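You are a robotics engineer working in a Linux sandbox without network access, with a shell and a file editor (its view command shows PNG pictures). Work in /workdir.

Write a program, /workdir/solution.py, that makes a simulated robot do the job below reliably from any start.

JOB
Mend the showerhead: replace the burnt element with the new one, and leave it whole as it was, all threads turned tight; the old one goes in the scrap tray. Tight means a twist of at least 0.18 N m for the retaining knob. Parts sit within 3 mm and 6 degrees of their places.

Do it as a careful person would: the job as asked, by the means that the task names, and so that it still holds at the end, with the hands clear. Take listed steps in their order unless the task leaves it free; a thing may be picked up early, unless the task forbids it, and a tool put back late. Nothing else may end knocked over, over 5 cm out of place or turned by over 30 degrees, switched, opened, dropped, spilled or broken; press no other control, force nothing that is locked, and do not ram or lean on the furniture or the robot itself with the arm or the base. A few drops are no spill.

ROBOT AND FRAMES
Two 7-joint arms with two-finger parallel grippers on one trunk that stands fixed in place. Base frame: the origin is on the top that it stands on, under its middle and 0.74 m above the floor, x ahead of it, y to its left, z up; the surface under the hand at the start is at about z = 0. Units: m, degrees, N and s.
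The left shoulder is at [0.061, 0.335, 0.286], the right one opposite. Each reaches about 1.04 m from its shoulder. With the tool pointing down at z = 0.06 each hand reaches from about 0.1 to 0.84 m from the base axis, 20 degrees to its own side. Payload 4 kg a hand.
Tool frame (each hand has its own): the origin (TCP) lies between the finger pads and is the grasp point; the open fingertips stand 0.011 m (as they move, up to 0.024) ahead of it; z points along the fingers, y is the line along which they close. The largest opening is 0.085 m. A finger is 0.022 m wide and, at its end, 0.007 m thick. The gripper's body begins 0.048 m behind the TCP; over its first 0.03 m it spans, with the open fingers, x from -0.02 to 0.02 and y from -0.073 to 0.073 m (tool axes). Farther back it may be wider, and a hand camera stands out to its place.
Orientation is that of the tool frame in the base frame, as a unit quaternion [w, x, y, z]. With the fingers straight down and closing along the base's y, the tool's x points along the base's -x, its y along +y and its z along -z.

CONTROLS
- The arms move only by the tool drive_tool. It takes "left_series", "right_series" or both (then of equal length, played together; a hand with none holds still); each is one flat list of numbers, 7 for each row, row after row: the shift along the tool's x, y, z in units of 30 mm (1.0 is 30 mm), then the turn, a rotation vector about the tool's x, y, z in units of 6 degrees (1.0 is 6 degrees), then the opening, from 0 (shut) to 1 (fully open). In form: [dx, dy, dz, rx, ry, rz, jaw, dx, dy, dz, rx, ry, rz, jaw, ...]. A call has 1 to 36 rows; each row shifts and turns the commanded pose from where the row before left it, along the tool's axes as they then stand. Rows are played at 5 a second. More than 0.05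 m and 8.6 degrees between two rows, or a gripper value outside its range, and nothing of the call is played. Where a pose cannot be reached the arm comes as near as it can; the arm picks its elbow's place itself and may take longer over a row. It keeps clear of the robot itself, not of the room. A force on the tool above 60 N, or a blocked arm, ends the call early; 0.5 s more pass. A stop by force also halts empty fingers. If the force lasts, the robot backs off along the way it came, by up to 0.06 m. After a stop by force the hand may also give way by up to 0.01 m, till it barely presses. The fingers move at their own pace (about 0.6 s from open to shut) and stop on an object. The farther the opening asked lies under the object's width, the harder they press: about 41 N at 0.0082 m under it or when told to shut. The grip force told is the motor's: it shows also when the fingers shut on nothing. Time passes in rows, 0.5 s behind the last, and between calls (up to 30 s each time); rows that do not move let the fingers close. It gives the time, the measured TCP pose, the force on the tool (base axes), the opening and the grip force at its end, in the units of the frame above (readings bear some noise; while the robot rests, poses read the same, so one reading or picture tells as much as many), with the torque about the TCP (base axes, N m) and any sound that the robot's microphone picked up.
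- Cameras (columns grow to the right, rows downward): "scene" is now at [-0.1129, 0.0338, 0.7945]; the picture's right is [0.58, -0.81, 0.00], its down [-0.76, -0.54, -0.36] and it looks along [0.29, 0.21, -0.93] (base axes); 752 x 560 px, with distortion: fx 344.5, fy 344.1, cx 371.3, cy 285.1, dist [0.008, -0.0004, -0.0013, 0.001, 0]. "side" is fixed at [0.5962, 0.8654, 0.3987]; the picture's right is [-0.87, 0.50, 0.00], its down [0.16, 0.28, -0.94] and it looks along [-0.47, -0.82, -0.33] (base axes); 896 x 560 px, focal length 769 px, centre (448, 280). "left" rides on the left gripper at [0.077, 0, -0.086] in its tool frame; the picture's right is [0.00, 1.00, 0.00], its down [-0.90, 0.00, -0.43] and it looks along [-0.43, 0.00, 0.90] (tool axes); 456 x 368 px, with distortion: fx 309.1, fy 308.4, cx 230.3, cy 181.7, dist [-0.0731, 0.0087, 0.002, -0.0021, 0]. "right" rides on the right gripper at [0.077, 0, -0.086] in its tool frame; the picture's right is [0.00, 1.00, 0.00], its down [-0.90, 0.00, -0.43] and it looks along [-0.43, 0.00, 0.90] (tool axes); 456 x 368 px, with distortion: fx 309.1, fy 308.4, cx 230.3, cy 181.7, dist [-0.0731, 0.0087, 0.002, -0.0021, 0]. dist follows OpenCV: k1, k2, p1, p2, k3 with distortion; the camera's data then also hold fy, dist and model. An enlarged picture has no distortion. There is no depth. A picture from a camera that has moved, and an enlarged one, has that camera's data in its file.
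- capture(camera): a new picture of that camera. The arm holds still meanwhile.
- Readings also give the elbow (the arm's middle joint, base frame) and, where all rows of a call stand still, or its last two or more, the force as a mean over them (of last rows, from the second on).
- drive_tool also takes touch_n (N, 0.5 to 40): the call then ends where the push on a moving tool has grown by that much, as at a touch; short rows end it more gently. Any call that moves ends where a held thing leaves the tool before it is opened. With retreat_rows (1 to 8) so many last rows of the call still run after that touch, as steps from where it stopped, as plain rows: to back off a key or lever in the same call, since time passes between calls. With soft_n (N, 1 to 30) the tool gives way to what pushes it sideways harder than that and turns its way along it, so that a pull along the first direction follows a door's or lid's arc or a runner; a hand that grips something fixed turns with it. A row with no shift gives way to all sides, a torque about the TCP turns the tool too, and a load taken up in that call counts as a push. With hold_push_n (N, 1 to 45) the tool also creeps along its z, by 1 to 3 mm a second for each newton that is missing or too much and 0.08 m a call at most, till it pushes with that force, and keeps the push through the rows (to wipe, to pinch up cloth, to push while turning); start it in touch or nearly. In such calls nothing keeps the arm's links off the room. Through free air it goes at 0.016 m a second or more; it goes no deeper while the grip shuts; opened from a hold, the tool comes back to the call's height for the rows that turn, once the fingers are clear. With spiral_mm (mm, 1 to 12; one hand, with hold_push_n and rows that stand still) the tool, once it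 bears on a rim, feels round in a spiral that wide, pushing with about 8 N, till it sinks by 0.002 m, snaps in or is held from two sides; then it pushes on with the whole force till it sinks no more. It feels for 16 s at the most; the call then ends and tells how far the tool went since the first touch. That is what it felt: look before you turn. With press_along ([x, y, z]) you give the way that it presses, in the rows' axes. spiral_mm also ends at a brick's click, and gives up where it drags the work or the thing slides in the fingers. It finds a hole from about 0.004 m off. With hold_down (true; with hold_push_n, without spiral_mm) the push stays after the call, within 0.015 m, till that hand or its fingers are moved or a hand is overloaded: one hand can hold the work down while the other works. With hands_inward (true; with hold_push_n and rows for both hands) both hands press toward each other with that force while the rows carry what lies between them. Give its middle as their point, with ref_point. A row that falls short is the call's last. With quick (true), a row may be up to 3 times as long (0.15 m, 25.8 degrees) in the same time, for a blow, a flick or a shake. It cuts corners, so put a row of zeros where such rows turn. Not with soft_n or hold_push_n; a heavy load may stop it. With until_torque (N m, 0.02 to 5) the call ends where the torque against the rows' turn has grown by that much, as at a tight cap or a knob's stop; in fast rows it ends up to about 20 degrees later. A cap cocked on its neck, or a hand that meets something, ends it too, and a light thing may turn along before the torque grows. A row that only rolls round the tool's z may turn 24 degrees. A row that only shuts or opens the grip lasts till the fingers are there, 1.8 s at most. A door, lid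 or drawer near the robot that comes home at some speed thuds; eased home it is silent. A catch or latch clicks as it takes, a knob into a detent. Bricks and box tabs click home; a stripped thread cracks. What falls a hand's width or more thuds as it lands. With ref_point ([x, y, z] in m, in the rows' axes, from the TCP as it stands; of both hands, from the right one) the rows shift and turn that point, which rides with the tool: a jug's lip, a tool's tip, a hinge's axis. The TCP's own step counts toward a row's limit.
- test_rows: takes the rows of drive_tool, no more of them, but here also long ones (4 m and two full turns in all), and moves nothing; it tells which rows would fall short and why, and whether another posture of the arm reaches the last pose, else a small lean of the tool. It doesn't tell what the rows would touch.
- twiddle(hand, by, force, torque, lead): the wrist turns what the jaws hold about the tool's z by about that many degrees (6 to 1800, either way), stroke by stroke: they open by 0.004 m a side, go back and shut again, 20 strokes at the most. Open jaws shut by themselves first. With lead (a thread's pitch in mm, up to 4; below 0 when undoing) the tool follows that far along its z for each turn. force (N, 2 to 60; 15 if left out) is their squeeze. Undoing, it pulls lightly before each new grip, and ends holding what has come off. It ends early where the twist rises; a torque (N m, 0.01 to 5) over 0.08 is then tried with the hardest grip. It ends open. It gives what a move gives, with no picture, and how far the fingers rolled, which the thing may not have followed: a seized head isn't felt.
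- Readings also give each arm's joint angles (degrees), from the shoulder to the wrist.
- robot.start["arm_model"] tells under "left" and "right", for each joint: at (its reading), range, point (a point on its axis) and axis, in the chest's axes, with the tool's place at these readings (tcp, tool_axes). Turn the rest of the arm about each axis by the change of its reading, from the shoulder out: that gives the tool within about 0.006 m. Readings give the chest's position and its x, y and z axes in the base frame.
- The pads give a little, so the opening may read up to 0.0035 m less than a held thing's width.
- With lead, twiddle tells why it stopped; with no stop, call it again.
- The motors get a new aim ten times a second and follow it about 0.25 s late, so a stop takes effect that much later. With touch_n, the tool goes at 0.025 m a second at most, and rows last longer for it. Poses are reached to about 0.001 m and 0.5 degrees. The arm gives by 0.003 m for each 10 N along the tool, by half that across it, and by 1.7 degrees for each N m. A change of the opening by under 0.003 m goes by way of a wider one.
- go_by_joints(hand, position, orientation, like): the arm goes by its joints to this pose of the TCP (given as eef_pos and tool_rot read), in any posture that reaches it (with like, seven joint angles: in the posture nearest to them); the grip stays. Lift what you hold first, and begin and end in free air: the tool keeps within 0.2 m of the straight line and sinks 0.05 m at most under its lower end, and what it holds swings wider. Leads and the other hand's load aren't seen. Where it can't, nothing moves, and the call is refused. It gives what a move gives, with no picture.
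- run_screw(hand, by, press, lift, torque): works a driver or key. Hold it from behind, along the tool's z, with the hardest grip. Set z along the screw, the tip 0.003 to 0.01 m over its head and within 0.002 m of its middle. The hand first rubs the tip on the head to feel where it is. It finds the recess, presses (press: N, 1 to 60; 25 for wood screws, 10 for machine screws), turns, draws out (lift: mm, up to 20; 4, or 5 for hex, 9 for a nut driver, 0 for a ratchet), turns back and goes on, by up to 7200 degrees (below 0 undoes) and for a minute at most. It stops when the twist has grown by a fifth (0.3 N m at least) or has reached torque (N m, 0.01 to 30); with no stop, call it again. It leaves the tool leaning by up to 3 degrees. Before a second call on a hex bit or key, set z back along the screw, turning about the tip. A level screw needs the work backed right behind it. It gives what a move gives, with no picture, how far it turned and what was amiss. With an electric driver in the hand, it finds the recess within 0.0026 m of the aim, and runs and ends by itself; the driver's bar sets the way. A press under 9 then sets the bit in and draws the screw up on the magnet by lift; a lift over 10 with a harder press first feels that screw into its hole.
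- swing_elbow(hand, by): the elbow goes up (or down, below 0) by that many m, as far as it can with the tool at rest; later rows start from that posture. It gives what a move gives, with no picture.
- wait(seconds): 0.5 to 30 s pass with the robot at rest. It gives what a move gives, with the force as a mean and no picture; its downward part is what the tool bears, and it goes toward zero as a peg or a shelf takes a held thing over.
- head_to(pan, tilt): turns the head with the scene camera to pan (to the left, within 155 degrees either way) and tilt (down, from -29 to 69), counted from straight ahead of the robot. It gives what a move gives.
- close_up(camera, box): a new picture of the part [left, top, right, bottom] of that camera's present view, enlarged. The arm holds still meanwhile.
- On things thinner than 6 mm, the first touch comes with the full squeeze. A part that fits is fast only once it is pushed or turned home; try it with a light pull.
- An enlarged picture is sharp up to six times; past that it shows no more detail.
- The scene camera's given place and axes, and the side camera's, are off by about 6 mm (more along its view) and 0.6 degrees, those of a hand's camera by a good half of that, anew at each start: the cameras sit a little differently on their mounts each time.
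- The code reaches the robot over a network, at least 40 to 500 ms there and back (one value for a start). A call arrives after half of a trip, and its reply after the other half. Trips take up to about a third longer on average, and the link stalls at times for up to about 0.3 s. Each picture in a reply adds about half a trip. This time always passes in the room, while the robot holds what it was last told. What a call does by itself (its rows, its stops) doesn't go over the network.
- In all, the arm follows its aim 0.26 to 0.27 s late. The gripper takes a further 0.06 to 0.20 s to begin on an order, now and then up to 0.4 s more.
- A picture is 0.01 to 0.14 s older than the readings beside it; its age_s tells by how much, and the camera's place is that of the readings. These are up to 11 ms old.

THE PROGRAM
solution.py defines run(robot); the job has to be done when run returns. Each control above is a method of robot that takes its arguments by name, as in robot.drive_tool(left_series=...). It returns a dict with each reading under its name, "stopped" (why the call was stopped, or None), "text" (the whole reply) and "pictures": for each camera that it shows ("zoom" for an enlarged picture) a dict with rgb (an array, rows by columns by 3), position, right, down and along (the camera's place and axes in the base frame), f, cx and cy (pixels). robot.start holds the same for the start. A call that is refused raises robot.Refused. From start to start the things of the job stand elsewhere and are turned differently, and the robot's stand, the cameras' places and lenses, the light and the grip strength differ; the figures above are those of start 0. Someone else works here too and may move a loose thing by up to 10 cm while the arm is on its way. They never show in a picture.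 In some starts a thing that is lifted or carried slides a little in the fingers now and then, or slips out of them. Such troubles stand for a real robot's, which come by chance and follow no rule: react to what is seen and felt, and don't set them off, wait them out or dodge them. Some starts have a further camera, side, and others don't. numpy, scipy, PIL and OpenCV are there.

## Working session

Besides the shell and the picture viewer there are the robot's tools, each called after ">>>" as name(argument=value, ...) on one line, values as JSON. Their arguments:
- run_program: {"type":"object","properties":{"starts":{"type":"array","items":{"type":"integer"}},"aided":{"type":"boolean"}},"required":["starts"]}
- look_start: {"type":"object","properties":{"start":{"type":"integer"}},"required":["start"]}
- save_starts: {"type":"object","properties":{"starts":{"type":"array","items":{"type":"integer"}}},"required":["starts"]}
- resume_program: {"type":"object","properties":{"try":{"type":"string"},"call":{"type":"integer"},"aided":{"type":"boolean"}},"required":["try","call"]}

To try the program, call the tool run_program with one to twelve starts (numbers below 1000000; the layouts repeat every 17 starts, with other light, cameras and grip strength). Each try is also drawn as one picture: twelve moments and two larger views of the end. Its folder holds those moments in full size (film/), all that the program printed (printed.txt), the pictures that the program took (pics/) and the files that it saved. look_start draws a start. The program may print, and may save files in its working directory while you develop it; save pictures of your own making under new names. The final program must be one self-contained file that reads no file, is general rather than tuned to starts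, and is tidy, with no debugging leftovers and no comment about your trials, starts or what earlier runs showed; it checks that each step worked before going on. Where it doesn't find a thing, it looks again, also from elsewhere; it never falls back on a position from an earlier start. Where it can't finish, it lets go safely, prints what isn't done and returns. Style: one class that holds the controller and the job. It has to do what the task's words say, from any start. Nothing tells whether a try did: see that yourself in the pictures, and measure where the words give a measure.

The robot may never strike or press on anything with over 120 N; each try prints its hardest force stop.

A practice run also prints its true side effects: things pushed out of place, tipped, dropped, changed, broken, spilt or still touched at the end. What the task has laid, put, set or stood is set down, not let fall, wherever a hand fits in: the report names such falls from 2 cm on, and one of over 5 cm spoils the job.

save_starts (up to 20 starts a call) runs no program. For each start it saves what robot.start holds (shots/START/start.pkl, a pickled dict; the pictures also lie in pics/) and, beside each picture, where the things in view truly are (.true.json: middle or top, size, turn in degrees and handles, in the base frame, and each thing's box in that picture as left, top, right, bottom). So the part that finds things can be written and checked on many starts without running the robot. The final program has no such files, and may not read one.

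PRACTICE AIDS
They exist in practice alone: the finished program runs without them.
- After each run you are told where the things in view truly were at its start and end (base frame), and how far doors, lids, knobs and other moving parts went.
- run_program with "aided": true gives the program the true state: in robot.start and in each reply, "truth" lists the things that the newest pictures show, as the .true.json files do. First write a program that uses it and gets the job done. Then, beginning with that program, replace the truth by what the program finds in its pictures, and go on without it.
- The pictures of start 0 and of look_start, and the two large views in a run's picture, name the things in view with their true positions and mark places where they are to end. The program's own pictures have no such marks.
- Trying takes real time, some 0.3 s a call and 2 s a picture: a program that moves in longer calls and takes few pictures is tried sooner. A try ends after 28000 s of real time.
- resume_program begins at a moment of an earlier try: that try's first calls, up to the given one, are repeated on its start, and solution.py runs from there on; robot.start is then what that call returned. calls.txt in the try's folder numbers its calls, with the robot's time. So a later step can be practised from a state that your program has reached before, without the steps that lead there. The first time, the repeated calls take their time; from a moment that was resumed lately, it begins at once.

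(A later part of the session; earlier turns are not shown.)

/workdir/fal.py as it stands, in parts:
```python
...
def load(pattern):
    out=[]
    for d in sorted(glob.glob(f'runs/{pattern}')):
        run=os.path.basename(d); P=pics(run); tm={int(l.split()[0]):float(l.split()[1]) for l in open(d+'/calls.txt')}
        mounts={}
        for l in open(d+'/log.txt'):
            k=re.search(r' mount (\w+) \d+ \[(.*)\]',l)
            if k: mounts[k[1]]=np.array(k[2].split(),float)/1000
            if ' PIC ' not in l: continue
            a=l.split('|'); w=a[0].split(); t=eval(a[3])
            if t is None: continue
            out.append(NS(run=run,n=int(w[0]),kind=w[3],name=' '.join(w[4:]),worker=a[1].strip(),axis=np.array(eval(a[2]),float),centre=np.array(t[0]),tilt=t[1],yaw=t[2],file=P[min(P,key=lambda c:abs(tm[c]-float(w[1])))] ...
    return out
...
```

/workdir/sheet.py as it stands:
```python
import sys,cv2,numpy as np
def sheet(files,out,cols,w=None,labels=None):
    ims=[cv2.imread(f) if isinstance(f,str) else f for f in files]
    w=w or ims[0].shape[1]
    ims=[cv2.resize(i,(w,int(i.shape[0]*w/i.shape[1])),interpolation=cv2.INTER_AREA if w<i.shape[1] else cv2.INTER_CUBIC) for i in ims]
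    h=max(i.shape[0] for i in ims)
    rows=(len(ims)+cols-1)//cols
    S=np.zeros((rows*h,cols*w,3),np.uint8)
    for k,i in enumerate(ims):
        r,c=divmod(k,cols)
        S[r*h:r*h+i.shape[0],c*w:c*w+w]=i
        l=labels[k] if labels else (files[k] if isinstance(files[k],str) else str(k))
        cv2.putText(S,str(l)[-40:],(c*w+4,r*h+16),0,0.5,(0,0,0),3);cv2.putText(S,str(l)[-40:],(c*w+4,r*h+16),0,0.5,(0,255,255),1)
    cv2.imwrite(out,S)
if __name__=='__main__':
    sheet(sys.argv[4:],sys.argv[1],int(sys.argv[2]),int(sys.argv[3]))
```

```bash
cd /workdir && grep -E " ends " runs/032_start2*/log.txt | sed 's/runs\/032_start//; s/\/log.txt//' | cut -c1-200
```

```text
200:111  262.6  ends knob [([0.0, 0.0, 1.0], 8.2, 0.78), ([0.0, 0.0, -1.0], -6.1, 0.81)] [1.3 1. ] sign -1
200:122  283.3  ends knob [([0.0, 0.0, 1.0], 13.2, 0.82), ([0.0, 0.0, -1.0], -6.4, 0.75)] [ 1.4 -0.7] sign -1
200:140  327.6  ends knob [([-0.01, 1.0, 0.0], 11.4, 0.6), ([0.0, -1.0, 0.0], -4.1, 0.43)] None sign -1
200:158  366.4  ends knob [([0.0, 0.0, 1.0], -8.6, 0.49), ([0.0, 0.0, -1.0], 9.4, 0.74)] [1.5 0.2] sign -1
200:162  369.7  ends knob [([0.0, 0.0, 1.0], -8.7, 0.49), ([0.0, 0.0, -1.0], 9.4, 0.74)] [1.6 0.1] sign 1
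200:180  415.1  ends knob [([-0.99, 0.14, 0.0], -2.6, 0.55), ([0.99, -0.12, 0.0], 8.0, 0.62)] None sign 1
200:199  461.9  ends knob [([0.0, 0.0, 1.0], 11.0, 0.79), ([0.0, 0.0, -1.0], -6.3, 0.78)] [ 0.1 -0.4] sign 1
200:245  543.6  ends chamber [([0.0, 0.0, 1.0], 9.0, 0.89), ([0.0, 0.0, -1.0], -12.0, 0.93)] [-0.  -0.1] sign -1
200:265  600.4  ends chamber [([1.0, 0.0, 0.0], 5.9, 0.89), ([-1.0, -0.0, 0.0], 6.5, 0.89)] [0.2 0. ] sign -1
200:283  645.7  ends chamber [([0.0, 0.0, 1.0], -1.2, 0.74), ([0.0, 0.0, -1.0], 7.0, 0.92)] None sign -1
200:287  649.1  ends chamber [([0.0, 0.0, 1.0], -0.5, 0.74), ([0.0, 0.0, -1.0], 2.4, 0.91)] None sign 1
200:304  690.4  ends chamber [([0.74, 0.67, 0.0], 9.9, 0.88), ([-0.74, -0.67, 0.0], 7.2, 0.83)] [0.5 0.2] sign 1
200:323  748.5  ends chamber [([0.0, 0.0, 1.0], 9.0, 0.91), ([0.0, 0.0, -1.0], -10.1, 0.94)] [ 0.6 -0.4] sign 1
200:391  859.2  ends burnt element [([-0.58, 0.81, 0.0], 0.0, 0.78), ([0.59, -0.81, 0.0], 10.8, 0.82)] [ 1.  -0.4] sign 0
200:395  863.0  ends burnt element [([-0.58, 0.81, 0.0], 0.0, 0.78), ([0.59, -0.81, 0.0], 10.7, 0.82)] [ 0.7 -0.5] sign 0
200:413  904.4  ends burnt element [([0.82, 0.57, 0.0], 0.0, 0.74), ([-0.82, -0.57, 0.0], 5.2, 0.72)] [-0.5  0.1] sign 0
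200:432  962.7  ends burnt element [([0.0, 0.0, 1.0], 7.3, 0.92), ([0.0, 0.0, -1.0], 0.0, 0.93)] [ 0.7 -0.2] sign 0
200:492 1065.9  ends new element [([0.0, 0.0, 1.0], 17.1, 0.93), ([0.0, 0.0, -1.0], -1.5, 0.87)] [-0.1 -0.7] sign 0
200:496 1069.6  ends new element [([0.0, 0.0, 1.0], 16.6, 0.93), ([0.0, 0.0, -1.0], -1.9, 0.87)] [-0.1 -0.5] sign 0
201:110  253.6  ends knob [([0.0, 0.0, 1.0], 8.1, 0.76), ([0.0, 0.0, -1.0], -6.4, 0.75)] [-0.  -0.1] sign -1
201:127  291.9  ends knob [([0.81, 0.58, 0.0], 13.0, 0.64), ([-0.81, -0.58, 0.0], -0.8, 0.54)] None sign -1
201:146  341.0  ends knob [([0.0, 0.0, 1.0], -8.7, 0.51), ([0.0, 0.0, -1.0], 10.8, 0.79)] [1.2 0. ] sign -1
201:150  343.8  ends knob [([0.0, 0.0, 1.0], -8.6, 0.52), ([0.0, 0.0, -1.0], 10.8, 0.8)] [ 1.  -0.4] sign 1
201:167  383.2  ends knob [([0.82, 0.58, 0.0], -3.6, 0.45), ([-0.81, -0.58, 0.0], 10.7, 0.62)] None sign 1
201:186  433.4  ends knob [([0.0, 0.0, 1.0], 9.8, 0.77), ([0.0, 0.0, -1.0], -6.4, 0.75)] [-0.1  0.1] sign 1
201:232  510.5  ends chamber [([0.0, 0.0, 1.0], 10.4, 0.9), ([0.0, 0.0, -1.0], -11.9, 0.9)] [-0.5 -0.4] sign -1
201:249  537.5  ends chamber [([0.0, 0.0, 1.0], 10.4, 0.87), ([0.0, 0.0, -1.0], -11.8, 0.86)] [-0.2 -0.1] sign -1
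201:268  577.3  ends chamber [([-0.28, 0.96, 0.0], 4.6, 0.89), ([0.28, -0.96, 0.0], 10.4, 0.86)] [-0.6 -0. ] sign -1
201:285  613.7  ends chamber [([0.0, 0.0, 1.0], -3.8, 0.69), ([0.0, 0.0, -1.0], 2.7, 0.92)] None sign -1
201:289  616.7  ends chamber [([0.0, 0.0, 1.0], -3.1, 0.69), ([0.0, 0.0, -1.0], 2.7, 0.92)] None sign 1
201:307  656.5  ends chamber [([-0.27, 0.96, 0.0], 15.7, 0.89), ([0.27, -0.96, 0.0], -4.6, 0.72)] [-0.4 -0.4] sign 1
201:325  698.6  ends chamber [([0.0, 0.0, 1.0], 10.8, 0.93), ([0.0, 0.0, -1.0], -11.8, 0.92)] [0.1 0.2] sign 1
201:386  816.3  ends burnt element [([1.0, -0.03, 0.0], -4.1, 0.11), ([-1.0, 0.01, 0.0], 0.0, 0.17)] None sign 0
201:411  847.2  ends burnt element [([0.0, 0.0, 1.0], 8.8, 0.91), ([0.0, 0.0, -1.0], 0.0, 0.91)] [ 0.2 -0.1] sign 0
201:415  850.2  ends burnt element [([0.0, 0.0, 1.0], 8.5, 0.91), ([0.0, 0.0, -1.0], 0.0, 0.91)] [-0.1 -0.6] sign 0
201:462  937.4  ends new element [([0.97, 0.26, 0.0], -1.4, 0.11), ([-0.98, -0.2, 0.0], -10.6, 0.12)] None sign 0
201:463  937.4  ends new element [([0.98, 0.18, 0.0], 0.1, 0.09), ([-0.98, -0.19, 0.0], -11.2, 0.11)] None sign 0
201:464  937.4  ends new element [([-0.89, 0.45, 0.0], -7.4, 0.07), ([0.89, -0.45, 0.0], -6.8, 0.09)] None sign 0
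201:469  947.2  ends new element [([-0.95, 0.33, 0.0], 17.7, 0.82), ([0.95, -0.33, 0.0], -1.6, 0.77)] [-1.3  0.8] sign 0
201:473  952.2  ends new element [([-0.95, 0.33, 0.0], 14.6, 0.81), ([0.95, -0.33, 0.0], -2.0, 0.75)] [-0.1  0.4] sign 0
201:491  993.8  ends new element [([0.0, 0.0, 1.0], 16.0, 0.91), ([0.0, 0.0, -1.0], 0.7, 0.82)] [-0.5 -0.1] sign 0
202:110  252.3  ends knob [([0.0, 0.0, 1.0], 9.2, 0.8), ([0.0, 0.0, -1.0], -6.2, 0.77)] [0.3 0.3] sign -1
202:128  296.9  ends knob [([0.84, 0.54, 0.0], -0.4, 0.6), ([-0.84, -0.54, 0.0], 9.8, 0.78)] [0.5 1.2] sign -1
202:150  347.9  ends knob [([0.0, 0.0, 1.0], -8.2, 0.47), ([0.0, 0.0, -1.0], 9.7, 0.71)] [1.4 0.7] sign -1
202:154  350.7  ends knob [([0.0, 0.0, 1.0], -8.3, 0.47), ([0.0, 0.0, -1.0], 9.4, 0.75)] [1.3 0.7] sign 1
202:172  394.9  ends knob [([0.01, 1.0, 0.0], 4.1, 0.59), ([-0.02, -1.0, 0.0], 15.6, 0.64)] None sign 1
202:190  431.7  ends knob [([0.0, 0.0, 1.0], 7.7, 0.79), ([0.0, 0.0, -1.0], -6.2, 0.79)] [0.5 1.1] sign 1
202:236  513.1  ends chamber [([0.0, 0.0, 1.0], 10.3, 0.9), ([0.0, 0.0, -1.0], -11.7, 0.91)] [-0.   0.3] sign -1
202:253  559.1  ends chamber [([0.38, 0.92, 0.0], 19.8, 0.86), ([-0.38, -0.92, 0.0], 15.1, 0.87)] [1.2 0.9] sign -1
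202:273  592.8  ends chamber [([-0.81, 0.59, 0.0], 11.4, 0.87), ([0.81, -0.59, 0.0], 19.8, 0.85)] [1.1 0.1] sign -1
202:290  629.2  ends chamber [([0.0, 0.0, 1.0], -1.0, 0.74), ([0.0, 0.0, -1.0], 2.9, 0.91)] [0.4 0. ] sign -1
202:294  632.2  ends chamber [([0.0, 0.0, 1.0], -1.5, 0.72), ([0.0, 0.0, -1.0], 2.5, 0.91)] [0.3 0.2] sign 1
202:311  672.5  ends chamber [([0.38, 0.93, 0.0], 19.8, 0.86), ([-0.38, -0.92, 0.0], 14.9, 0.89)] [-0.3 -0. ] sign 1
202:343  762.2  ends chamber [([0.41, 0.91, 0.0], -4.6, 0.72), ([-0.41, -0.91, 0.0], 13.9, 0.89)] [-0.5  0.7] sign 1
202:360  797.8  ends chamber [([-0.38, 0.93, 0.0], 16.4, 0.87), ([0.38, -0.93, 0.0], -4.5, 0.7)] [-0.  -0.7] sign 1
202:378  839.2  ends chamber [([0.0, 0.0, 1.0], 10.3, 0.9), ([0.0, 0.0, -1.0], -11.4, 0.91)] [-0.1 -0.2] sign 1
202:465 1000.9  ends burnt element [([0.0, 0.0, 1.0], 7.7, 0.93), ([0.0, 0.0, -1.0], 0.0, 0.93)] [0.2 0. ] sign 0
202:469 1005.7  ends burnt element [([0.0, 0.0, 1.0], 7.8, 0.92), ([0.0, 0.0, -1.0], 0.0, 0.93)] [ 0.5 -0.2] sign 0
202:552 1148.3  ends new element [([0.0, 0.0, 1.0], 14.4, 0.95), ([0.0, 0.0, -1.0], -1.4, 0.84)] [ 0.1 -0.5] sign 0
202:556 1152.9  ends new element [([0.0, 0.0, 1.0], 16.6, 0.91), ([0.0, 0.0, -1.0], -2.2, 0.84)] [ 0.2 -0.1] sign 0
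203:141  306.7  ends knob [([0.0, 0.0, 1.0], 9.6, 0.8), ([0.0, 0.0, -1.0], -6.5, 0.79)] [0.8 1.3] sign -1
203:159  348.5  ends knob [([0.99, 0.13, 0.0], -0.1, 0.59), ([-0.99, -0.13, 0.0], 9.8, 0.75)] [0.6 0.7] sign -1
203:178  390.1  ends knob [([0.0, 0.0, 1.0], -8.7, 0.45), ([0.0, 0.0, -1.0], 10.4, 0.71)] [1.6 0.7] sign -1
203:182  392.3  ends knob [([0.0, 0.0, 1.0], -8.7, 0.48), ([0.0, 0.0, -1.0], 8.0, 0.74)] [1.1 1. ] sign 1
203:201  436.1  ends knob [([0.99, 0.13, 0.0], 0.7, 0.62), ([-0.99, -0.14, 0.0], 9.9, 0.77)] [1.2 0.6] sign 1
203:220  481.6  ends knob [([0.0, 0.0, 1.0], 9.6, 0.81), ([0.0, 0.0, -1.0], -6.5, 0.8)] [0.4 1.3] sign 1
203:266  553.5  ends chamber [([0.0, 0.0, 1.0], 7.6, 0.86), ([0.0, 0.0, -1.0], -11.9, 0.9)] [-0.1 -0.4] sign -1
203:285  602.1  ends chamber [([-0.13, 0.99, 0.0], 11.0, 0.86), ([0.13, -0.99, 0.0], 10.3, 0.83)] [ 0.  -0.7] sign -1
203:303  642.3  ends chamber [([0.0, 0.0, 1.0], 0.3, 0.74), ([0.0, 0.0, -1.0], 0.4, 0.91)] [-0.3 -0.2] sign -1
203:307  644.8  ends chamber [([0.0, 0.0, 1.0], -0.0, 0.73), ([0.0, 0.0, -1.0], 0.2, 0.91)] [-0.3 -0.1] sign 1
203:326  693.1  ends chamber [([-0.13, 0.99, 0.0], 16.0, 0.87), ([0.13, -0.99, 0.0], -4.6, 0.66)] [-0.1 -1. ] sign 1
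203:344  734.0  ends chamber [([0.0, 0.0, 1.0], 7.6, 0.86), ([0.0, 0.0, -1.0], -11.8, 0.91)] [-0.1 -0.3] sign 1
203:416  841.8  ends burnt element [([0.0, 0.0, 1.0], 7.1, 0.92), ([0.0, 0.0, -1.0], 0.0, 0.94)] [-0.6  0. ] sign 0
203:420  844.1  ends burnt element [([0.0, 0.0, 1.0], 7.2, 0.91), ([0.0, 0.0, -1.0], 0.0, 0.93)] [-0.1  0.1] sign 0
203:480  932.0  ends new element [([0.0, 0.0, 1.0], 22.7, 0.87), ([0.0, 0.0, -1.0], -1.4, 0.81)] [ 0.2 -0.2] sign 0
203:484  934.7  ends new element [([0.0, 0.0, 1.0], 23.2, 0.86), ([0.0, 0.0, -1.0], -1.4, 0.79)] [0. 0.] sign 0
204:141  268.7  ends knob [([0.0, 0.0, 1.0], 3.9, 0.75), ([0.0, 0.0, -1.0], -6.0, 0.77)] [0.7 1.3] sign -1
204:159  307.0  ends knob [([-0.34, 0.94, 0.0], 12.3, 0.59), ([0.34, -0.94, 0.0], -8.7, 0.41)] None sign -1
204:176  337.3  ends knob [([0.0, 0.0, 1.0], -8.4, 0.48), ([0.0, 0.0, -1.0], 10.5, 0.74)] None sign -1
204:180  338.9  ends knob [([0.0, 0.0, 1.0], -8.4, 0.47), ([0.0, 0.0, -1.0], 10.4, 0.75)] None sign 1
204:197  371.4  ends knob [([-0.33, 0.95, 0.0], -5.9, 0.52), ([0.33, -0.94, 0.0], 18.4, 0.62)] None sign 1
204:215  408.2  ends knob [([0.0, 0.0, 1.0], 6.7, 0.77), ([0.0, 0.0, -1.0], -6.2, 0.77)] [0.8 1.2] sign 1
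204:261  473.3  ends chamber [([0.0, 0.0, 1.0], 9.0, 0.93), ([0.0, 0.0, -1.0], -10.9, 0.94)] [0.5 0.3] sign -1
204:279  515.3  ends chamber [([-0.12, 0.99, 0.0], 11.0, 0.87), ([0.12, -0.99, 0.0], 10.4, 0.85)] [ 0.5 -0.3] sign -1
204:297  552.2  ends chamber [([0.0, 0.0, 1.0], -1.4, 0.72), ([0.0, 0.0, -1.0], 2.9, 0.91)] [ 0.3 -0.2] sign -1
204:301  554.3  ends chamber [([0.0, 0.0, 1.0], -1.7, 0.71), ([0.0, 0.0, -1.0], 3.3, 0.91)] [ 0.3 -0.2] sign 1
204:319  591.4  ends chamber [([-0.12, 0.99, 0.0], 15.2, 0.89), ([0.12, -0.99, 0.0], -3.7, 0.72)] [ 0.7 -0.4] sign 1
204:337  629.3  ends chamber [([0.0, 0.0, 1.0], 8.1, 0.88), ([0.0, 0.0, -1.0], -11.1, 0.91)] [ 0.4 -0.2] sign 1
204:406  734.2  ends burnt element [([-0.0, 1.0, 0.0], 0.0, 0.32), ([0.0, -1.0, 0.0], -6.3, 0.25)] None sign 0
204:420  751.0  ends burnt element [([0.87, 0.5, 0.0], 2.4, 0.79), ([-0.87, -0.5, 0.0], 0.0, 0.87)] [-0.3  0.3] sign 0
204:424  752.9  ends burnt element [([0.87, 0.5, 0.0], 3.0, 0.81), ([-0.87, -0.5, 0.0], 0.0, 0.88)] [0.2 0.3] sign 0
204:442  787.6  ends burnt element [([0.28, 0.96, 0.0], 4.3, 0.78), ([-0.28, -0.96, 0.0], 0.0, 0.83)] [ 0.5 -0.5] sign 0
204:463  853.0  ends burnt element [([0.0, 1.0, 0.0], 2.2, 0.7), ([0.0, -1.0, 0.0], 0.0, 0.73)] [ 0.6 -0.7] sign 0
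204:481  890.9  ends burnt element [([0.0, 0.0, 1.0], 9.5, 0.95), ([0.0, 0.0, -1.0], 0.0, 0.95)] [0.4 0. ] sign 0
204:570 1006.4  ends new element [([-0.5, 0.87, 0.0], 3.9, 0.42), ([0.5, -0.87, 0.0], -10.5, 0.37)] None sign 0
204:572 1006.4  ends new element [([-0.5, 0.87, 0.0], 3.7, 0.4), ([0.48, -0.88, 0.0], -14.3, 0.37)] None sign 0
204:579 1019.1  ends new element [([0.0, 0.0, 1.0], 25.1, 0.86), ([0.0, 0.0, -1.0], 0.7, 0.89)] [0.1 0.2] sign 0
204:586 1029.4  ends new element [([-0.15, 0.99, 0.0], -4.9, 0.39), ([0.14, -0.99, 0.0], -16.6, 0.31)] None sign 0
204:588 1029.4  ends new element [([-0.13, 0.99, 0.0], 2.1, 0.39), ([0.15, -0.99, 0.0], -16.7, 0.31)] None sign 0
204:595 1044.4  ends new element [([0.0, 0.0, 1.0], 24.7, 0.88), ([0.0, 0.0, -1.0], 1.8, 0.89)] [-0.1 -0.2] sign 0
205:107  243.1  ends knob [([0.0, 0.0, 1.0], 7.4, 0.75), ([0.0, 0.0, -1.0], -6.3, 0.75)] [0.2 0.4] sign -1
205:118  262.6  ends knob [([0.0, 0.0, 1.0], 5.1, 0.71), ([0.0, 0.0, -1.0], -6.3, 0.73)] [0.1 0. ] sign -1
205:135  302.8  ends knob [([0.92, 0.39, 0.0], 13.3, 0.65), ([-0.92, -0.39, 0.0], -1.6, 0.56)] None sign -1
205:154  354.4  ends knob [([0.0, 0.0, 1.0], -8.1, 0.49), ([0.0, 0.0, -1.0], 9.0, 0.75)] [ 1.4 -0.7] sign -1
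205:158  357.0  ends knob [([0.0, 0.0, 1.0], -8.3, 0.49), ([0.0, 0.0, -1.0], 8.4, 0.75)] [ 1.3 -0.4] sign 1
206:109  223.6  ends knob [([0.0, 0.0, 1.0], 1.3, 0.73), ([0.0, 0.0, -1.0], -5.8, 0.75)] [0.3 0.4] sign -1
206:127  263.3  ends knob [([0.0, 1.0, 0.0], 9.3, 0.43), ([-0.1, -0.99, 0.0], 18.2, 0.59)] None sign -1
206:147  304.7  ends knob [([0.0, 0.0, 1.0], -8.5, 0.49), ([0.0, 0.0, -1.0], 10.8, 0.74)] [0.7 0.2] sign -1
206:151  306.3  ends knob [([0.0, 0.0, 1.0], -8.4, 0.48), ([0.0, 0.0, -1.0], 10.7, 0.73)] [0.7 0.2] sign 1
206:168  342.5  ends knob [([0.09, 1.0, 0.0], 12.5, 0.58), ([-0.09, -1.0, 0.0], -8.1, 0.41)] None sign 1
206:186  380.2  ends knob [([0.0, 0.0, 1.0], 12.8, 0.77), ([0.0, 0.0, -1.0], -6.5, 0.73)] [ 0.1 -0.5] sign 1
206:232  446.6  ends chamber [([0.0, 0.0, 1.0], 11.0, 0.91), ([0.0, 0.0, -1.0], -11.9, 0.9)] [ 0.7 -0.4] sign -1
206:250  484.4  ends chamber [([0.93, 0.36, 0.0], 19.8, 0.88), ([-0.93, -0.36, 0.0], 14.2, 0.87)] [0.2 0.7] sign -1
206:269  509.4  ends chamber [([0.95, 0.31, 0.0], 5.1, 0.87), ([-0.95, -0.31, 0.0], 6.6, 0.83)] [-0.2 -0.3] sign -1
206:287  549.7  ends chamber [([0.0, 0.0, 1.0], -1.6, 0.72), ([0.0, 0.0, -1.0], -0.8, 0.93)] [ 0.3 -0. ] sign -1
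206:291  551.5  ends chamber [([0.0, 0.0, 1.0], -1.8, 0.73), ([0.0, 0.0, -1.0], -1.5, 0.93)] [ 0.2 -0.2] sign 1
206:310  601.9  ends chamber [([0.99, 0.14, 0.0], -4.3, 0.73), ([-0.99, -0.14, 0.0], 14.6, 0.88)] [ 0.2 -0.1] sign 1
206:329  644.9  ends chamber [([0.0, 0.0, 1.0], 7.5, 0.91), ([0.0, 0.0, -1.0], -11.3, 0.93)] [0.  0.1] sign 1
206:411  792.6  ends burnt element [([0.0, 0.0, 1.0], 10.4, 0.95), ([0.0, 0.0, -1.0], 0.0, 0.95)] [-0.3  0.4] sign 0
206:415  794.5  ends burnt element [([0.0, 0.0, 1.0], 10.3, 0.95), ([0.0, 0.0, -1.0], 0.0, 0.95)] [-0.1 -0.1] sign 0
206:461  854.8  ends new element [([0.8, 0.6, 0.0], -8.0, 0.05), ([-0.79, -0.62, 0.0], -5.4, 0.07)] None sign 0
206:463  854.8  ends new element [([0.77, 0.64, 0.0], -17.0, 0.05), ([-0.78, -0.63, 0.0], -2.4, 0.06)] None sign 0
206:476  877.8  ends new element [([0.88, 0.48, 0.0], -6.5, 0.2), ([-0.87, -0.49, 0.0], -6.3, 0.04)] None sign 0
206:477  877.8  ends new element [([0.89, 0.46, 0.0], -8.1, 0.18), ([-0.87, -0.49, 0.0], -2.1, 0.06)] None sign 0
206:481  884.6  ends new element [([0.76, 0.65, 0.0], -7.7, 0.42), ([-0.77, -0.64, 0.0], 1.8, 0.28)] None sign 0
206:488  896.4  ends new element [([0.87, 0.5, 0.0], -6.4, 0.19), ([-0.88, -0.48, 0.0], -8.7, 0.04)] None sign 0
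206:489  896.4  ends new element [([0.86, 0.51, 0.0], -11.0, 0.2), ([-0.86, -0.51, 0.0], -7.3, 0.03)] None sign 0
206:517  937.6  ends new element [([-0.76, 0.65, 0.0], 13.2, 0.23), ([0.75, -0.66, 0.0], 2.6, 0.4)] None sign 0
206:527  954.2  ends new element [([-0.99, 0.17, 0.0], -10.0, 0.17), ([0.99, -0.14, 0.0], -7.9, 0.13)] None sign 0
206:528  954.2  ends new element [([0.85, 0.53, 0.0], -1.4, 0.25), ([-0.85, -0.53, 0.0], -10.0, 0.35)] None sign 0
206:533  965.5  ends new element [([0.85, 0.53, 0.0], -14.3, 0.16), ([-0.86, -0.51, 0.0], -6.2, 0.02)] None sign 0
206:540  978.6  ends new element [([0.86, 0.52, 0.0], -5.4, 0.4), ([-0.83, -0.56, 0.0], -15.4, 0.26)] None sign 0
206:541  978.6  ends new element [([0.86, 0.52, 0.0], -5.3, 0.4), ([-0.83, -0.56, 0.0], -12.6, 0.25)] None sign 0
206:559 1006.6  ends new element [([0.0, 0.0, 1.0], 13.8, 0.93), ([0.0, 0.0, -1.0], -0.2, 0.87)] [0.  0.7] sign 0
206:563 1008.7  ends new element [([0.0, 0.0, 1.0], 12.5, 0.94), ([0.0, 0.0, -1.0], 0.3, 0.87)] [0.6 0.4] sign 0
207:117  244.4  ends knob [([0.0, 0.0, 1.0], 5.3, 0.73), ([0.0, 0.0, -1.0], -6.6, 0.75)] [0.7 0.5] sign -1
207:134  296.8  ends knob [([0.45, 0.89, 0.0], 14.6, 0.74), ([-0.46, -0.89, 0.0], -0.7, 0.57)] [-0.  -0.8] sign -1
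207:162  345.2  ends knob [([0.0, 0.0, 1.0], -8.7, 0.48), ([0.0, 0.0, -1.0], 10.1, 0.74)] None sign -1
207:167  352.6  ends knob [([0.0, 0.0, 1.0], -8.8, 0.48), ([0.0, 0.0, -1.0], 10.4, 0.74)] None sign 1
207:186  391.7  ends knob [([0.46, 0.89, 0.0], 12.5, 0.72), ([-0.46, -0.89, 0.0], -0.2, 0.54)] [ 1.1 -0.9] sign 1
207:204  428.4  ends knob [([0.0, 0.0, 1.0], 5.1, 0.72), ([0.0, 0.0, -1.0], -6.4, 0.73)] [-0.3 -0.1] sign 1
207:250  501.1  ends chamber [([0.0, 0.0, 1.0], 6.4, 0.85), ([0.0, 0.0, -1.0], -11.9, 0.9)] [0.2 0.5] sign -1
207:267  536.8  ends chamber [([-0.4, 0.92, 0.0], 6.4, 0.83), ([0.4, -0.92, 0.0], 9.8, 0.8)] [-0.1  0.2] sign -1
207:285  574.0  ends chamber [([0.0, 0.0, 1.0], 0.0, 0.72), ([0.0, 0.0, -1.0], -1.6, 0.89)] [-0. -0.] sign -1
207:289  576.2  ends chamber [([0.0, 0.0, 1.0], 0.7, 0.72), ([0.0, 0.0, -1.0], -1.5, 0.89)] [0.1 0.3] sign 1
207:306  611.5  ends chamber [([-0.4, 0.92, 0.0], 16.0, 0.86), ([0.4, -0.92, 0.0], -5.4, 0.68)] [ 0.5 -0.3] sign 1
207:323  642.6  ends chamber [([0.0, 0.0, 1.0], 6.5, 0.85), ([0.0, 0.0, -1.0], -11.9, 0.89)] [-0.4  0.1] sign 1
207:372  714.7  ends burnt element [([0.0, 0.0, 1.0], 5.7, 0.88), ([0.0, 0.0, -1.0], 0.0, 0.92)] [0.1 0.1] sign 0
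207:376  716.5  ends burnt element [([0.0, 0.0, 1.0], 6.1, 0.89), ([0.0, 0.0, -1.0], 0.0, 0.93)] [0.1 0.4] sign 0
207:422  779.3  ends new element [([0.0, 0.0, 1.0], 15.9, 0.88), ([0.0, 0.0, -1.0], 2.4, 0.87)] [-0.1 -0.2] sign 0
207:426  781.6  ends new element [([0.0, 0.0, 1.0], 17.0, 0.88), ([0.0, 0.0, -1.0], 0.1, 0.89)] [-0.2 -0.3] sign 0
208:111  230.3  ends knob [([0.0, 0.0, 1.0], 3.2, 0.76), ([0.0, 0.0, -1.0], -6.5, 0.8)] [ 0.6 -0.8] sign -1
208:129  270.9  ends knob [([0.73, 0.69, 0.0], 17.1, 0.56), ([-0.72, -0.69, 0.0], -3.9, 0.47)] None sign -1
208:149  316.7  ends knob [([0.0, 0.0, 1.0], -8.8, 0.49), ([0.0, 0.0, -1.0], 10.6, 0.78)] [ 1.3 -1.6] sign -1
208:153  318.1  ends knob [([0.0, 0.0, 1.0], -8.4, 0.51), ([0.0, 0.0, -1.0], 10.2, 0.8)] [ 1.5 -1.5] sign 1
208:172  363.1  ends knob [([0.74, 0.68, 0.0], 16.5, 0.57), ([-0.74, -0.68, 0.0], -3.9, 0.49)] None sign 1
208:189  391.7  ends knob [([0.0, 0.0, 1.0], 3.6, 0.75), ([0.0, 0.0, -1.0], -6.5, 0.74)] [0.4 0.1] sign 1
208:235  454.1  ends chamber [([0.0, 0.0, 1.0], 7.1, 0.89), ([0.0, 0.0, -1.0], -11.7, 0.93)] [0.8 0.2] sign -1
208:252  489.4  ends chamber [([-0.09, 1.0, 0.0], -3.2, 0.73), ([0.09, -1.0, 0.0], 14.9, 0.87)] [0.1 0.1] sign -1
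208:271  536.9  ends chamber [([0.0, 0.0, 1.0], -1.2, 0.74), ([0.0, 0.0, -1.0], -2.9, 0.92)] [ 0.2 -0.1] sign -1
208:275  538.5  ends chamber [([0.0, 0.0, 1.0], -1.1, 0.73), ([0.0, 0.0, -1.0], -3.0, 0.93)] [-0.2  0. ] sign 1
208:292  573.0  ends chamber [([0.25, 0.97, 0.0], -2.3, 0.76), ([-0.25, -0.97, 0.0], 15.0, 0.88)] [-0.6 -0.1] sign 1
208:309  598.9  ends chamber [([0.88, 0.48, 0.0], -4.5, 0.74), ([-0.88, -0.48, 0.0], 14.8, 0.88)] [ 0.3 -0.1] sign 1
208:326  628.9  ends chamber [([0.0, 0.0, 1.0], 5.6, 0.88), ([0.0, 0.0, -1.0], -11.9, 0.93)] [-0.5  0.4] sign 1
208:397  743.6  ends burnt element [([0.19, 0.98, 0.0], 0.0, 0.61), ([-0.19, -0.98, 0.0], 0.0, 0.61)] None sign 0
208:401  748.9  ends burnt element [([0.2, 0.98, 0.0], 0.0, 0.84), ([-0.2, -0.98, 0.0], 4.9, 0.78)] [-0.4  0.6] sign 0
208:405  754.8  ends burnt element [([0.2, 0.98, 0.0], 0.0, 0.61), ([-0.2, -0.98, 0.0], 0.0, 0.61)] None sign 0
208:409  760.1  ends burnt element [([0.19, 0.98, 0.0], 0.0, 0.84), ([-0.19, -0.98, 0.0], 3.9, 0.79)] [-0.5  0.6] sign 0
208:428  805.9  ends burnt element [([0.0, 0.0, 1.0], 8.0, 0.92), ([0.0, 0.0, -1.0], 0.0, 0.93)] [-0.1  0.8] sign 0
208:480  877.3  ends new element [([0.0, 0.0, 1.0], 25.5, 0.83), ([0.0, 0.0, -1.0], 3.4, 0.79)] [-0.4  0.1] sign 0
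208:484  880.1  ends new element [([0.0, 0.0, 1.0], 25.5, 0.85), ([0.0, 0.0, -1.0], 0.6, 0.81)] [-0.2  0. ] sign 0
209:119  231.3  ends knob [([0.0, 0.0, 1.0], 7.4, 0.78), ([0.0, 0.0, -1.0], -6.5, 0.77)] [0.6 1.2] sign -1
209:136  266.8  ends knob [([-0.92, 0.39, 0.0], -5.8, 0.4), ([0.91, -0.41, 0.0], 10.5, 0.6)] None sign -1
209:159  314.7  ends knob [([0.0, 0.0, 1.0], -8.7, 0.5), ([0.0, 0.0, -1.0], 10.8, 0.77)] [1.5 1.5] sign -1
209:163  316.2  ends knob [([0.0, 0.0, 1.0], -8.7, 0.5), ([0.0, 0.0, -1.0], 10.8, 0.77)] [1.4 1.1] sign 1
209:181  357.3  ends knob [([-0.92, 0.39, 0.0], 13.6, 0.65), ([0.92, -0.39, 0.0], -1.5, 0.53)] None sign 1
209:202  425.3  ends knob [([-0.44, 0.9, 0.0], 20.8, 0.66), ([0.44, -0.9, 0.0], -5.2, 0.56)] [0.4 0.2] sign 1
209:220  460.9  ends knob [([0.0, 0.0, 1.0], 8.8, 0.79), ([0.0, 0.0, -1.0], -6.5, 0.77)] [0.2 0.4] sign 1
209:266  527.6  ends chamber [([0.0, 0.0, 1.0], 8.4, 0.91), ([0.0, 0.0, -1.0], -11.4, 0.94)] [-0.4  0.3] sign -1
209:285  573.0  ends chamber [([0.51, 0.86, 0.0], 10.0, 0.89), ([-0.51, -0.86, 0.0], 9.2, 0.84)] [0.2 0.1] sign -1
209:303  608.3  ends chamber [([0.0, 0.0, 1.0], -0.2, 0.74), ([0.0, 0.0, -1.0], 3.1, 0.92)] [-0.4  0.2] sign -1
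209:307  610.2  ends chamber [([0.0, 0.0, 1.0], -0.2, 0.74), ([0.0, 0.0, -1.0], 2.5, 0.92)] [-0.3  0.6] sign 1
209:324  655.8  ends chamber [([0.74, 0.67, 0.0], 19.8, 0.89), ([-0.74, -0.67, 0.0], 15.0, 0.87)] [ 0.6 -0.3] sign 1
209:348  706.4  ends chamber [([0.0, 0.0, 1.0], 8.0, 0.9), ([0.0, 0.0, -1.0], -11.5, 0.94)] [0.3 0.6] sign 1
209:402  788.6  ends burnt element [([0.35, 0.94, 0.0], -4.4, 0.16), ([-0.35, -0.94, 0.0], 0.0, 0.23)] None sign 0
209:430  826.2  ends burnt element [([0.98, 0.18, 0.0], 3.3, 0.81), ([-0.98, -0.18, 0.0], 0.0, 0.87)] [0.2 0.4] sign 0
209:434  828.2  ends burnt element [([0.98, 0.18, 0.0], 3.2, 0.8), ([-0.98, -0.18, 0.0], 0.0, 0.86)] [0.3 0.3] sign 0
209:452  860.9  ends burnt element [([0.0, 0.0, 1.0], 6.7, 0.93), ([0.0, 0.0, -1.0], 0.0, 0.94)] [ 0.  -0.1] sign 0
209:553  997.3  ends new element [([0.01, 1.0, 0.0], -3.7, 0.34), ([-0.01, -1.0, 0.0], 2.0, 0.27)] None sign 0
209:569 1026.6  ends new element [([-0.04, 1.0, 0.0], -12.4, 0.03), ([0.01, -1.0, 0.0], -6.2, -0.01)] None sign 0
209:594 1076.0  ends new element [([-0.18, 0.98, 0.0], -11.7, 0.21), ([0.18, -0.98, 0.0], -6.1, 0.19)] None sign 0
209:595 1076.0  ends new element [([1.0, -0.0, 0.0], -8.6, 0.19), ([-1.0, 0.0, 0.0], -6.5, 0.22)] None sign 0
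209:621 1120.7  ends new element [([0.0, 0.0, 1.0], 17.8, 0.9), ([0.0, 0.0, -1.0], -0.2, 0.89)] [-0.7  0.5] sign 0
209:625 1122.7  ends new element [([0.0, 0.0, 1.0], 18.7, 0.9), ([0.0, 0.0, -1.0], -0.1, 0.87)] [-0.7  0.4] sign 0
210:112  280.0  ends knob [([0.0, 0.0, 1.0], 1.2, 0.72), ([0.0, 0.0, -1.0], -6.3, 0.76)] [ 0.1 -1.1] sign -1
210:129  320.5  ends knob [([0.04, 1.0, 0.0], -2.3, 0.5), ([-0.04, -1.0, 0.0], 11.2, 0.64)] None sign -1
210:184  450.0  ends knob [([0.0, 0.0, 1.0], -8.7, 0.5), ([0.0, 0.0, -1.0], 10.6, 0.76)] [ 0.6 -1.2] sign -1
210:188  453.7  ends knob [([0.0, 0.0, 1.0], -8.7, 0.5), ([0.0, 0.0, -1.0], 10.7, 0.75)] [ 0.9 -1.2] sign 1
210:208  508.5  ends knob [([1.0, 0.04, 0.0], 8.6, 0.63), ([-1.0, -0.05, 0.0], -3.1, 0.56)] None sign 1
210:226  563.0  ends knob [([0.0, 0.0, 1.0], 1.1, 0.71), ([0.0, 0.0, -1.0], -6.6, 0.75)] [0.5 0. ] sign 1
210:273  664.4  ends chamber [([0.0, 0.0, 1.0], 8.0, 0.91), ([0.0, 0.0, -1.0], -11.8, 0.93)] [-0.5 -0.4] sign -1
210:290  708.9  ends chamber [([1.0, 0.06, 0.0], -4.6, 0.74), ([-1.0, -0.06, 0.0], 14.3, 0.9)] [0.4 0.1] sign -1
210:309  766.4  ends chamber [([0.0, 0.0, 1.0], -2.5, 0.68), ([0.0, 0.0, -1.0], -3.4, 0.91)] [-0.3  0.4] sign -1
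210:313  770.4  ends chamber [([0.0, 0.0, 1.0], -2.6, 0.69), ([0.0, 0.0, -1.0], -3.2, 0.9)] [-0.4  0.2] sign 1
210:331  820.3  ends chamber [([1.0, 0.06, 0.0], 7.3, 0.88), ([-1.0, -0.06, 0.0], -4.3, 0.93)] [ 0.1 -0.6] sign 1
210:350  877.3  ends chamber [([0.0, 0.0, 1.0], 9.3, 0.9), ([0.0, 0.0, -1.0], -11.9, 0.91)] [ 0.4 -0. ] sign 1
210:404  987.4  ends burnt element [([-0.84, 0.54, 0.0], 0.0, 0.86), ([0.84, -0.54, 0.0], 4.8, 0.82)] [ 0.3 -0.6] sign 0
210:408  991.5  ends burnt element [([-0.84, 0.54, 0.0], 0.0, 0.87), ([0.84, -0.54, 0.0], 5.2, 0.83)] [ 0.3 -0.5] sign 0
210:427 1048.9  ends burnt element [([-0.76, 0.65, 0.0], 10.8, 0.79), ([0.77, -0.64, 0.0], 0.0, 0.71)] [0.3 0.7] sign 0
210:447 1084.6  ends burnt element [([0.79, 0.61, 0.0], -1.4, 0.66), ([-0.79, -0.61, 0.0], 0.0, 0.72)] [-0.5 -0.5] sign 0
210:464 1123.4  ends burnt element [([0.0, 0.0, 1.0], 8.9, 0.91), ([0.0, 0.0, -1.0], 0.0, 0.9)] None sign 0
210:533 1243.9  ends new element [([0.0, 0.0, 1.0], 19.1, 0.9), ([0.0, 0.0, -1.0], -1.2, 0.86)] [ 0.  -0.3] sign 0
210:537 1249.8  ends new element [([0.0, 0.0, 1.0], 19.1, 0.9), ([0.0, 0.0, -1.0], -3.2, 0.85)] [-0.1 -0.3] sign 0
211:109  222.9  ends knob [([0.0, 0.0, 1.0], 3.9, 0.76), ([0.0, 0.0, -1.0], -6.0, 0.79)] [1.4 0.2] sign -1
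211:127  261.4  ends knob [([0.25, 0.97, 0.0], 3.7, 0.56), ([-0.24, -0.97, 0.0], 15.5, 0.61)] None sign -1
211:145  300.8  ends knob [([0.0, 0.0, 1.0], -8.4, 0.48), ([0.0, 0.0, -1.0], 10.8, 0.73)] [0.4 0.7] sign -1
211:149  302.4  ends knob [([0.0, 0.0, 1.0], -8.6, 0.48), ([0.0, 0.0, -1.0], 10.8, 0.73)] [1.1 0.6] sign 1
211:167  338.4  ends knob [([0.24, 0.97, 0.0], 4.4, 0.55), ([-0.24, -0.97, 0.0], 14.9, 0.61)] None sign 1
211:185  371.0  ends knob [([0.0, 0.0, 1.0], 10.4, 0.78), ([0.0, 0.0, -1.0], -6.4, 0.74)] [-0.3 -0. ] sign 1
211:231  437.5  ends chamber [([0.0, 0.0, 1.0], 11.0, 0.92), ([0.0, 0.0, -1.0], -11.7, 0.92)] [-0.5 -0.3] sign -1
211:249  480.9  ends chamber [([0.91, 0.42, 0.0], 19.1, 0.88), ([-0.91, -0.41, 0.0], 14.9, 0.84)] [-0.4 -0.2] sign -1
211:268  527.3  ends chamber [([0.0, 0.0, 1.0], -0.4, 0.75), ([0.0, 0.0, -1.0], -3.1, 0.94)] [0.6 0.2] sign -1
211:272  529.1  ends chamber [([0.0, 0.0, 1.0], -1.3, 0.73), ([0.0, 0.0, -1.0], -3.1, 0.94)] [0.6 0.2] sign 1
211:290  572.1  ends chamber [([-0.13, 0.99, 0.0], 15.2, 0.91), ([0.13, -0.99, 0.0], -4.6, 0.73)] [-0.3  0.3] sign 1
211:307  601.2  ends chamber [([0.0, 0.0, 1.0], 7.8, 0.91), ([0.0, 0.0, -1.0], -11.3, 0.93)] [0.6 0.5] sign 1
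211:381  712.8  ends burnt element [([0.0, 0.0, 1.0], 8.4, 0.92), ([0.0, 0.0, -1.0], 0.0, 0.93)] [-0.4  0.6] sign 0
211:385  714.5  ends burnt element [([0.0, 0.0, 1.0], 8.1, 0.92), ([0.0, 0.0, -1.0], 0.0, 0.93)] [-0.4  0.2] sign 0
211:447  813.6  ends new element [([0.0, 0.0, 1.0], 19.8, 0.9), ([0.0, 0.0, -1.0], 1.3, 0.87)] [-0.2  0.6] sign 0
211:451  815.8  ends new element [([0.0, 0.0, 1.0], 19.8, 0.88), ([0.0, 0.0, -1.0], 2.4, 0.87)] [-0.3  0.4] sign 0
```

```bash
cd /workdir && cat fal.py t36.py t39.py
```

```text
# dev: labelled pictures of fallen parts
from dev_vis import *
import re,zlib
from sheet import sheet
PARTS,UP=G['PARTS'],G['UP']
def load(pattern):
    out=[]
    for d in sorted(glob.glob(f'runs/{pattern}')):
        run=os.path.basename(d); P=pics(run); tm={int(l.split()[0]):float(l.split()[1]) for l in open(d+'/calls.txt')}
        mounts={}
        for l in open(d+'/log.txt'):
            k=re.search(r' mount (\w+) \d+ \[(.*)\]',l)
            if k: mounts[k[1]]=np.array(k[2].split(),float)/1000
            if ' PIC ' not in l: continue
            a=l.split('|'); w=a[0].split(); t=eval(a[3])
            if t is None: continue
            out.append(NS(run=run,n=int(w[0]),kind=w[3],name=' '.join(w[4:]),worker=a[1].strip(),axis=np.array(eval(a[2]),float),centre=np.array(t[0]),tilt=t[1],yaw=t[2],file=P[min(P,key=lambda c:abs(tm[c]-float(w[1])))],mounts=dict(mounts)))
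    return out
def view(m,s):
    p=json.load(open(s.file.replace('.png','.json'))); hand=p.get('camera') if p.get('camera') in('left','right') else s.worker
    m.mount=s.mounts; return getview(m,s.file,.085,hand)
from fal import *
import sys
S=load(sys.argv[1]); kind=sys.argv[2]; tilts=eval(sys.argv[3]); ims=[]; labs=[]; m=mender()
for s in S:
    if s.kind!=kind or round(s.tilt) not in tilts or (len(sys.argv)>4 and s.name!=sys.argv[4]): continue
    v=view(m,s); c=m.project(v,s.centre); r=int(v.focal[0]*.045/np.linalg.norm(s.centre-v.origin))
    im=cv2.getRectSubPix(np.ascontiguousarray(v.rgb[:,:,::-1]).astype(np.uint8),(2*r,2*r),tuple(map(float,c)))
    ims.append(cv2.resize(im,(228,228),interpolation=cv2.INTER_CUBIC)); labs.append(f'{s.run[-2:]}:{s.n} t{round(s.tilt)} r{r}')
sheet(ims[:40],'v/a.png',7,228,labels=labs)
from fal import *
import sys,time
S=load(sys.argv[1]); ims=[]; labs=[]; run=None
for s in S:
    if s.kind!='near' or (len(sys.argv)>2 and s.name!=sys.argv[2]): continue
    if s.run!=run:
        run=s.run; m=mender(); P=pics(run); fs=[P[c] for c in sorted(P)][:8]
        for h in('left','right'): m.learn_table_colour(h,[getview(m,f,.085,h) for f in fs if h in os.path.basename(f)])
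    v=view(m,s); L=m.find_fallen(v,s.name)
    if not L: continue
    o=[]; m.fallen={s.name:0*UP}
    for axis in (L[0].axis,-L[0].axis):
        f=m.fit_resting(v,s.name,L[0].place,axis); f=m.fit_resting(v,s.name,f.place,f.axis)
        mk=m.outline(v,s.name,f.foot,f.axis,[],G['END_MARKS'][s.name])
        o.append((round(float(f.axis@s.axis)),round(float(m.end_evidence(v,s.name,f)),1),len(mk[0]),round(f.score,2)))
    o.sort(reverse=True); f=m.tell_ends(v,s.name,L[0])
    bad=f is None or (s.axis.any() and f.axis@s.axis<.99)
    print(s.run[-6:],s.n,s.tilt,o,f and ((f.place-s.centre)[:2]*1000).round(1),'BAD' if bad else '')
    if bad and f: ims.append(draw(m,v,[(s.name,f.foot,f.axis,[])])); labs.append(f'{s.run[-2:]}:{s.n}')
if ims: sheet(ims[:12],'v/a.png',4,456,labels=labs)
```

```bash
cd /workdir && python t36.py '032_start20[0-6]' near '[90,180]' chamber
```

```text
(no output)
```

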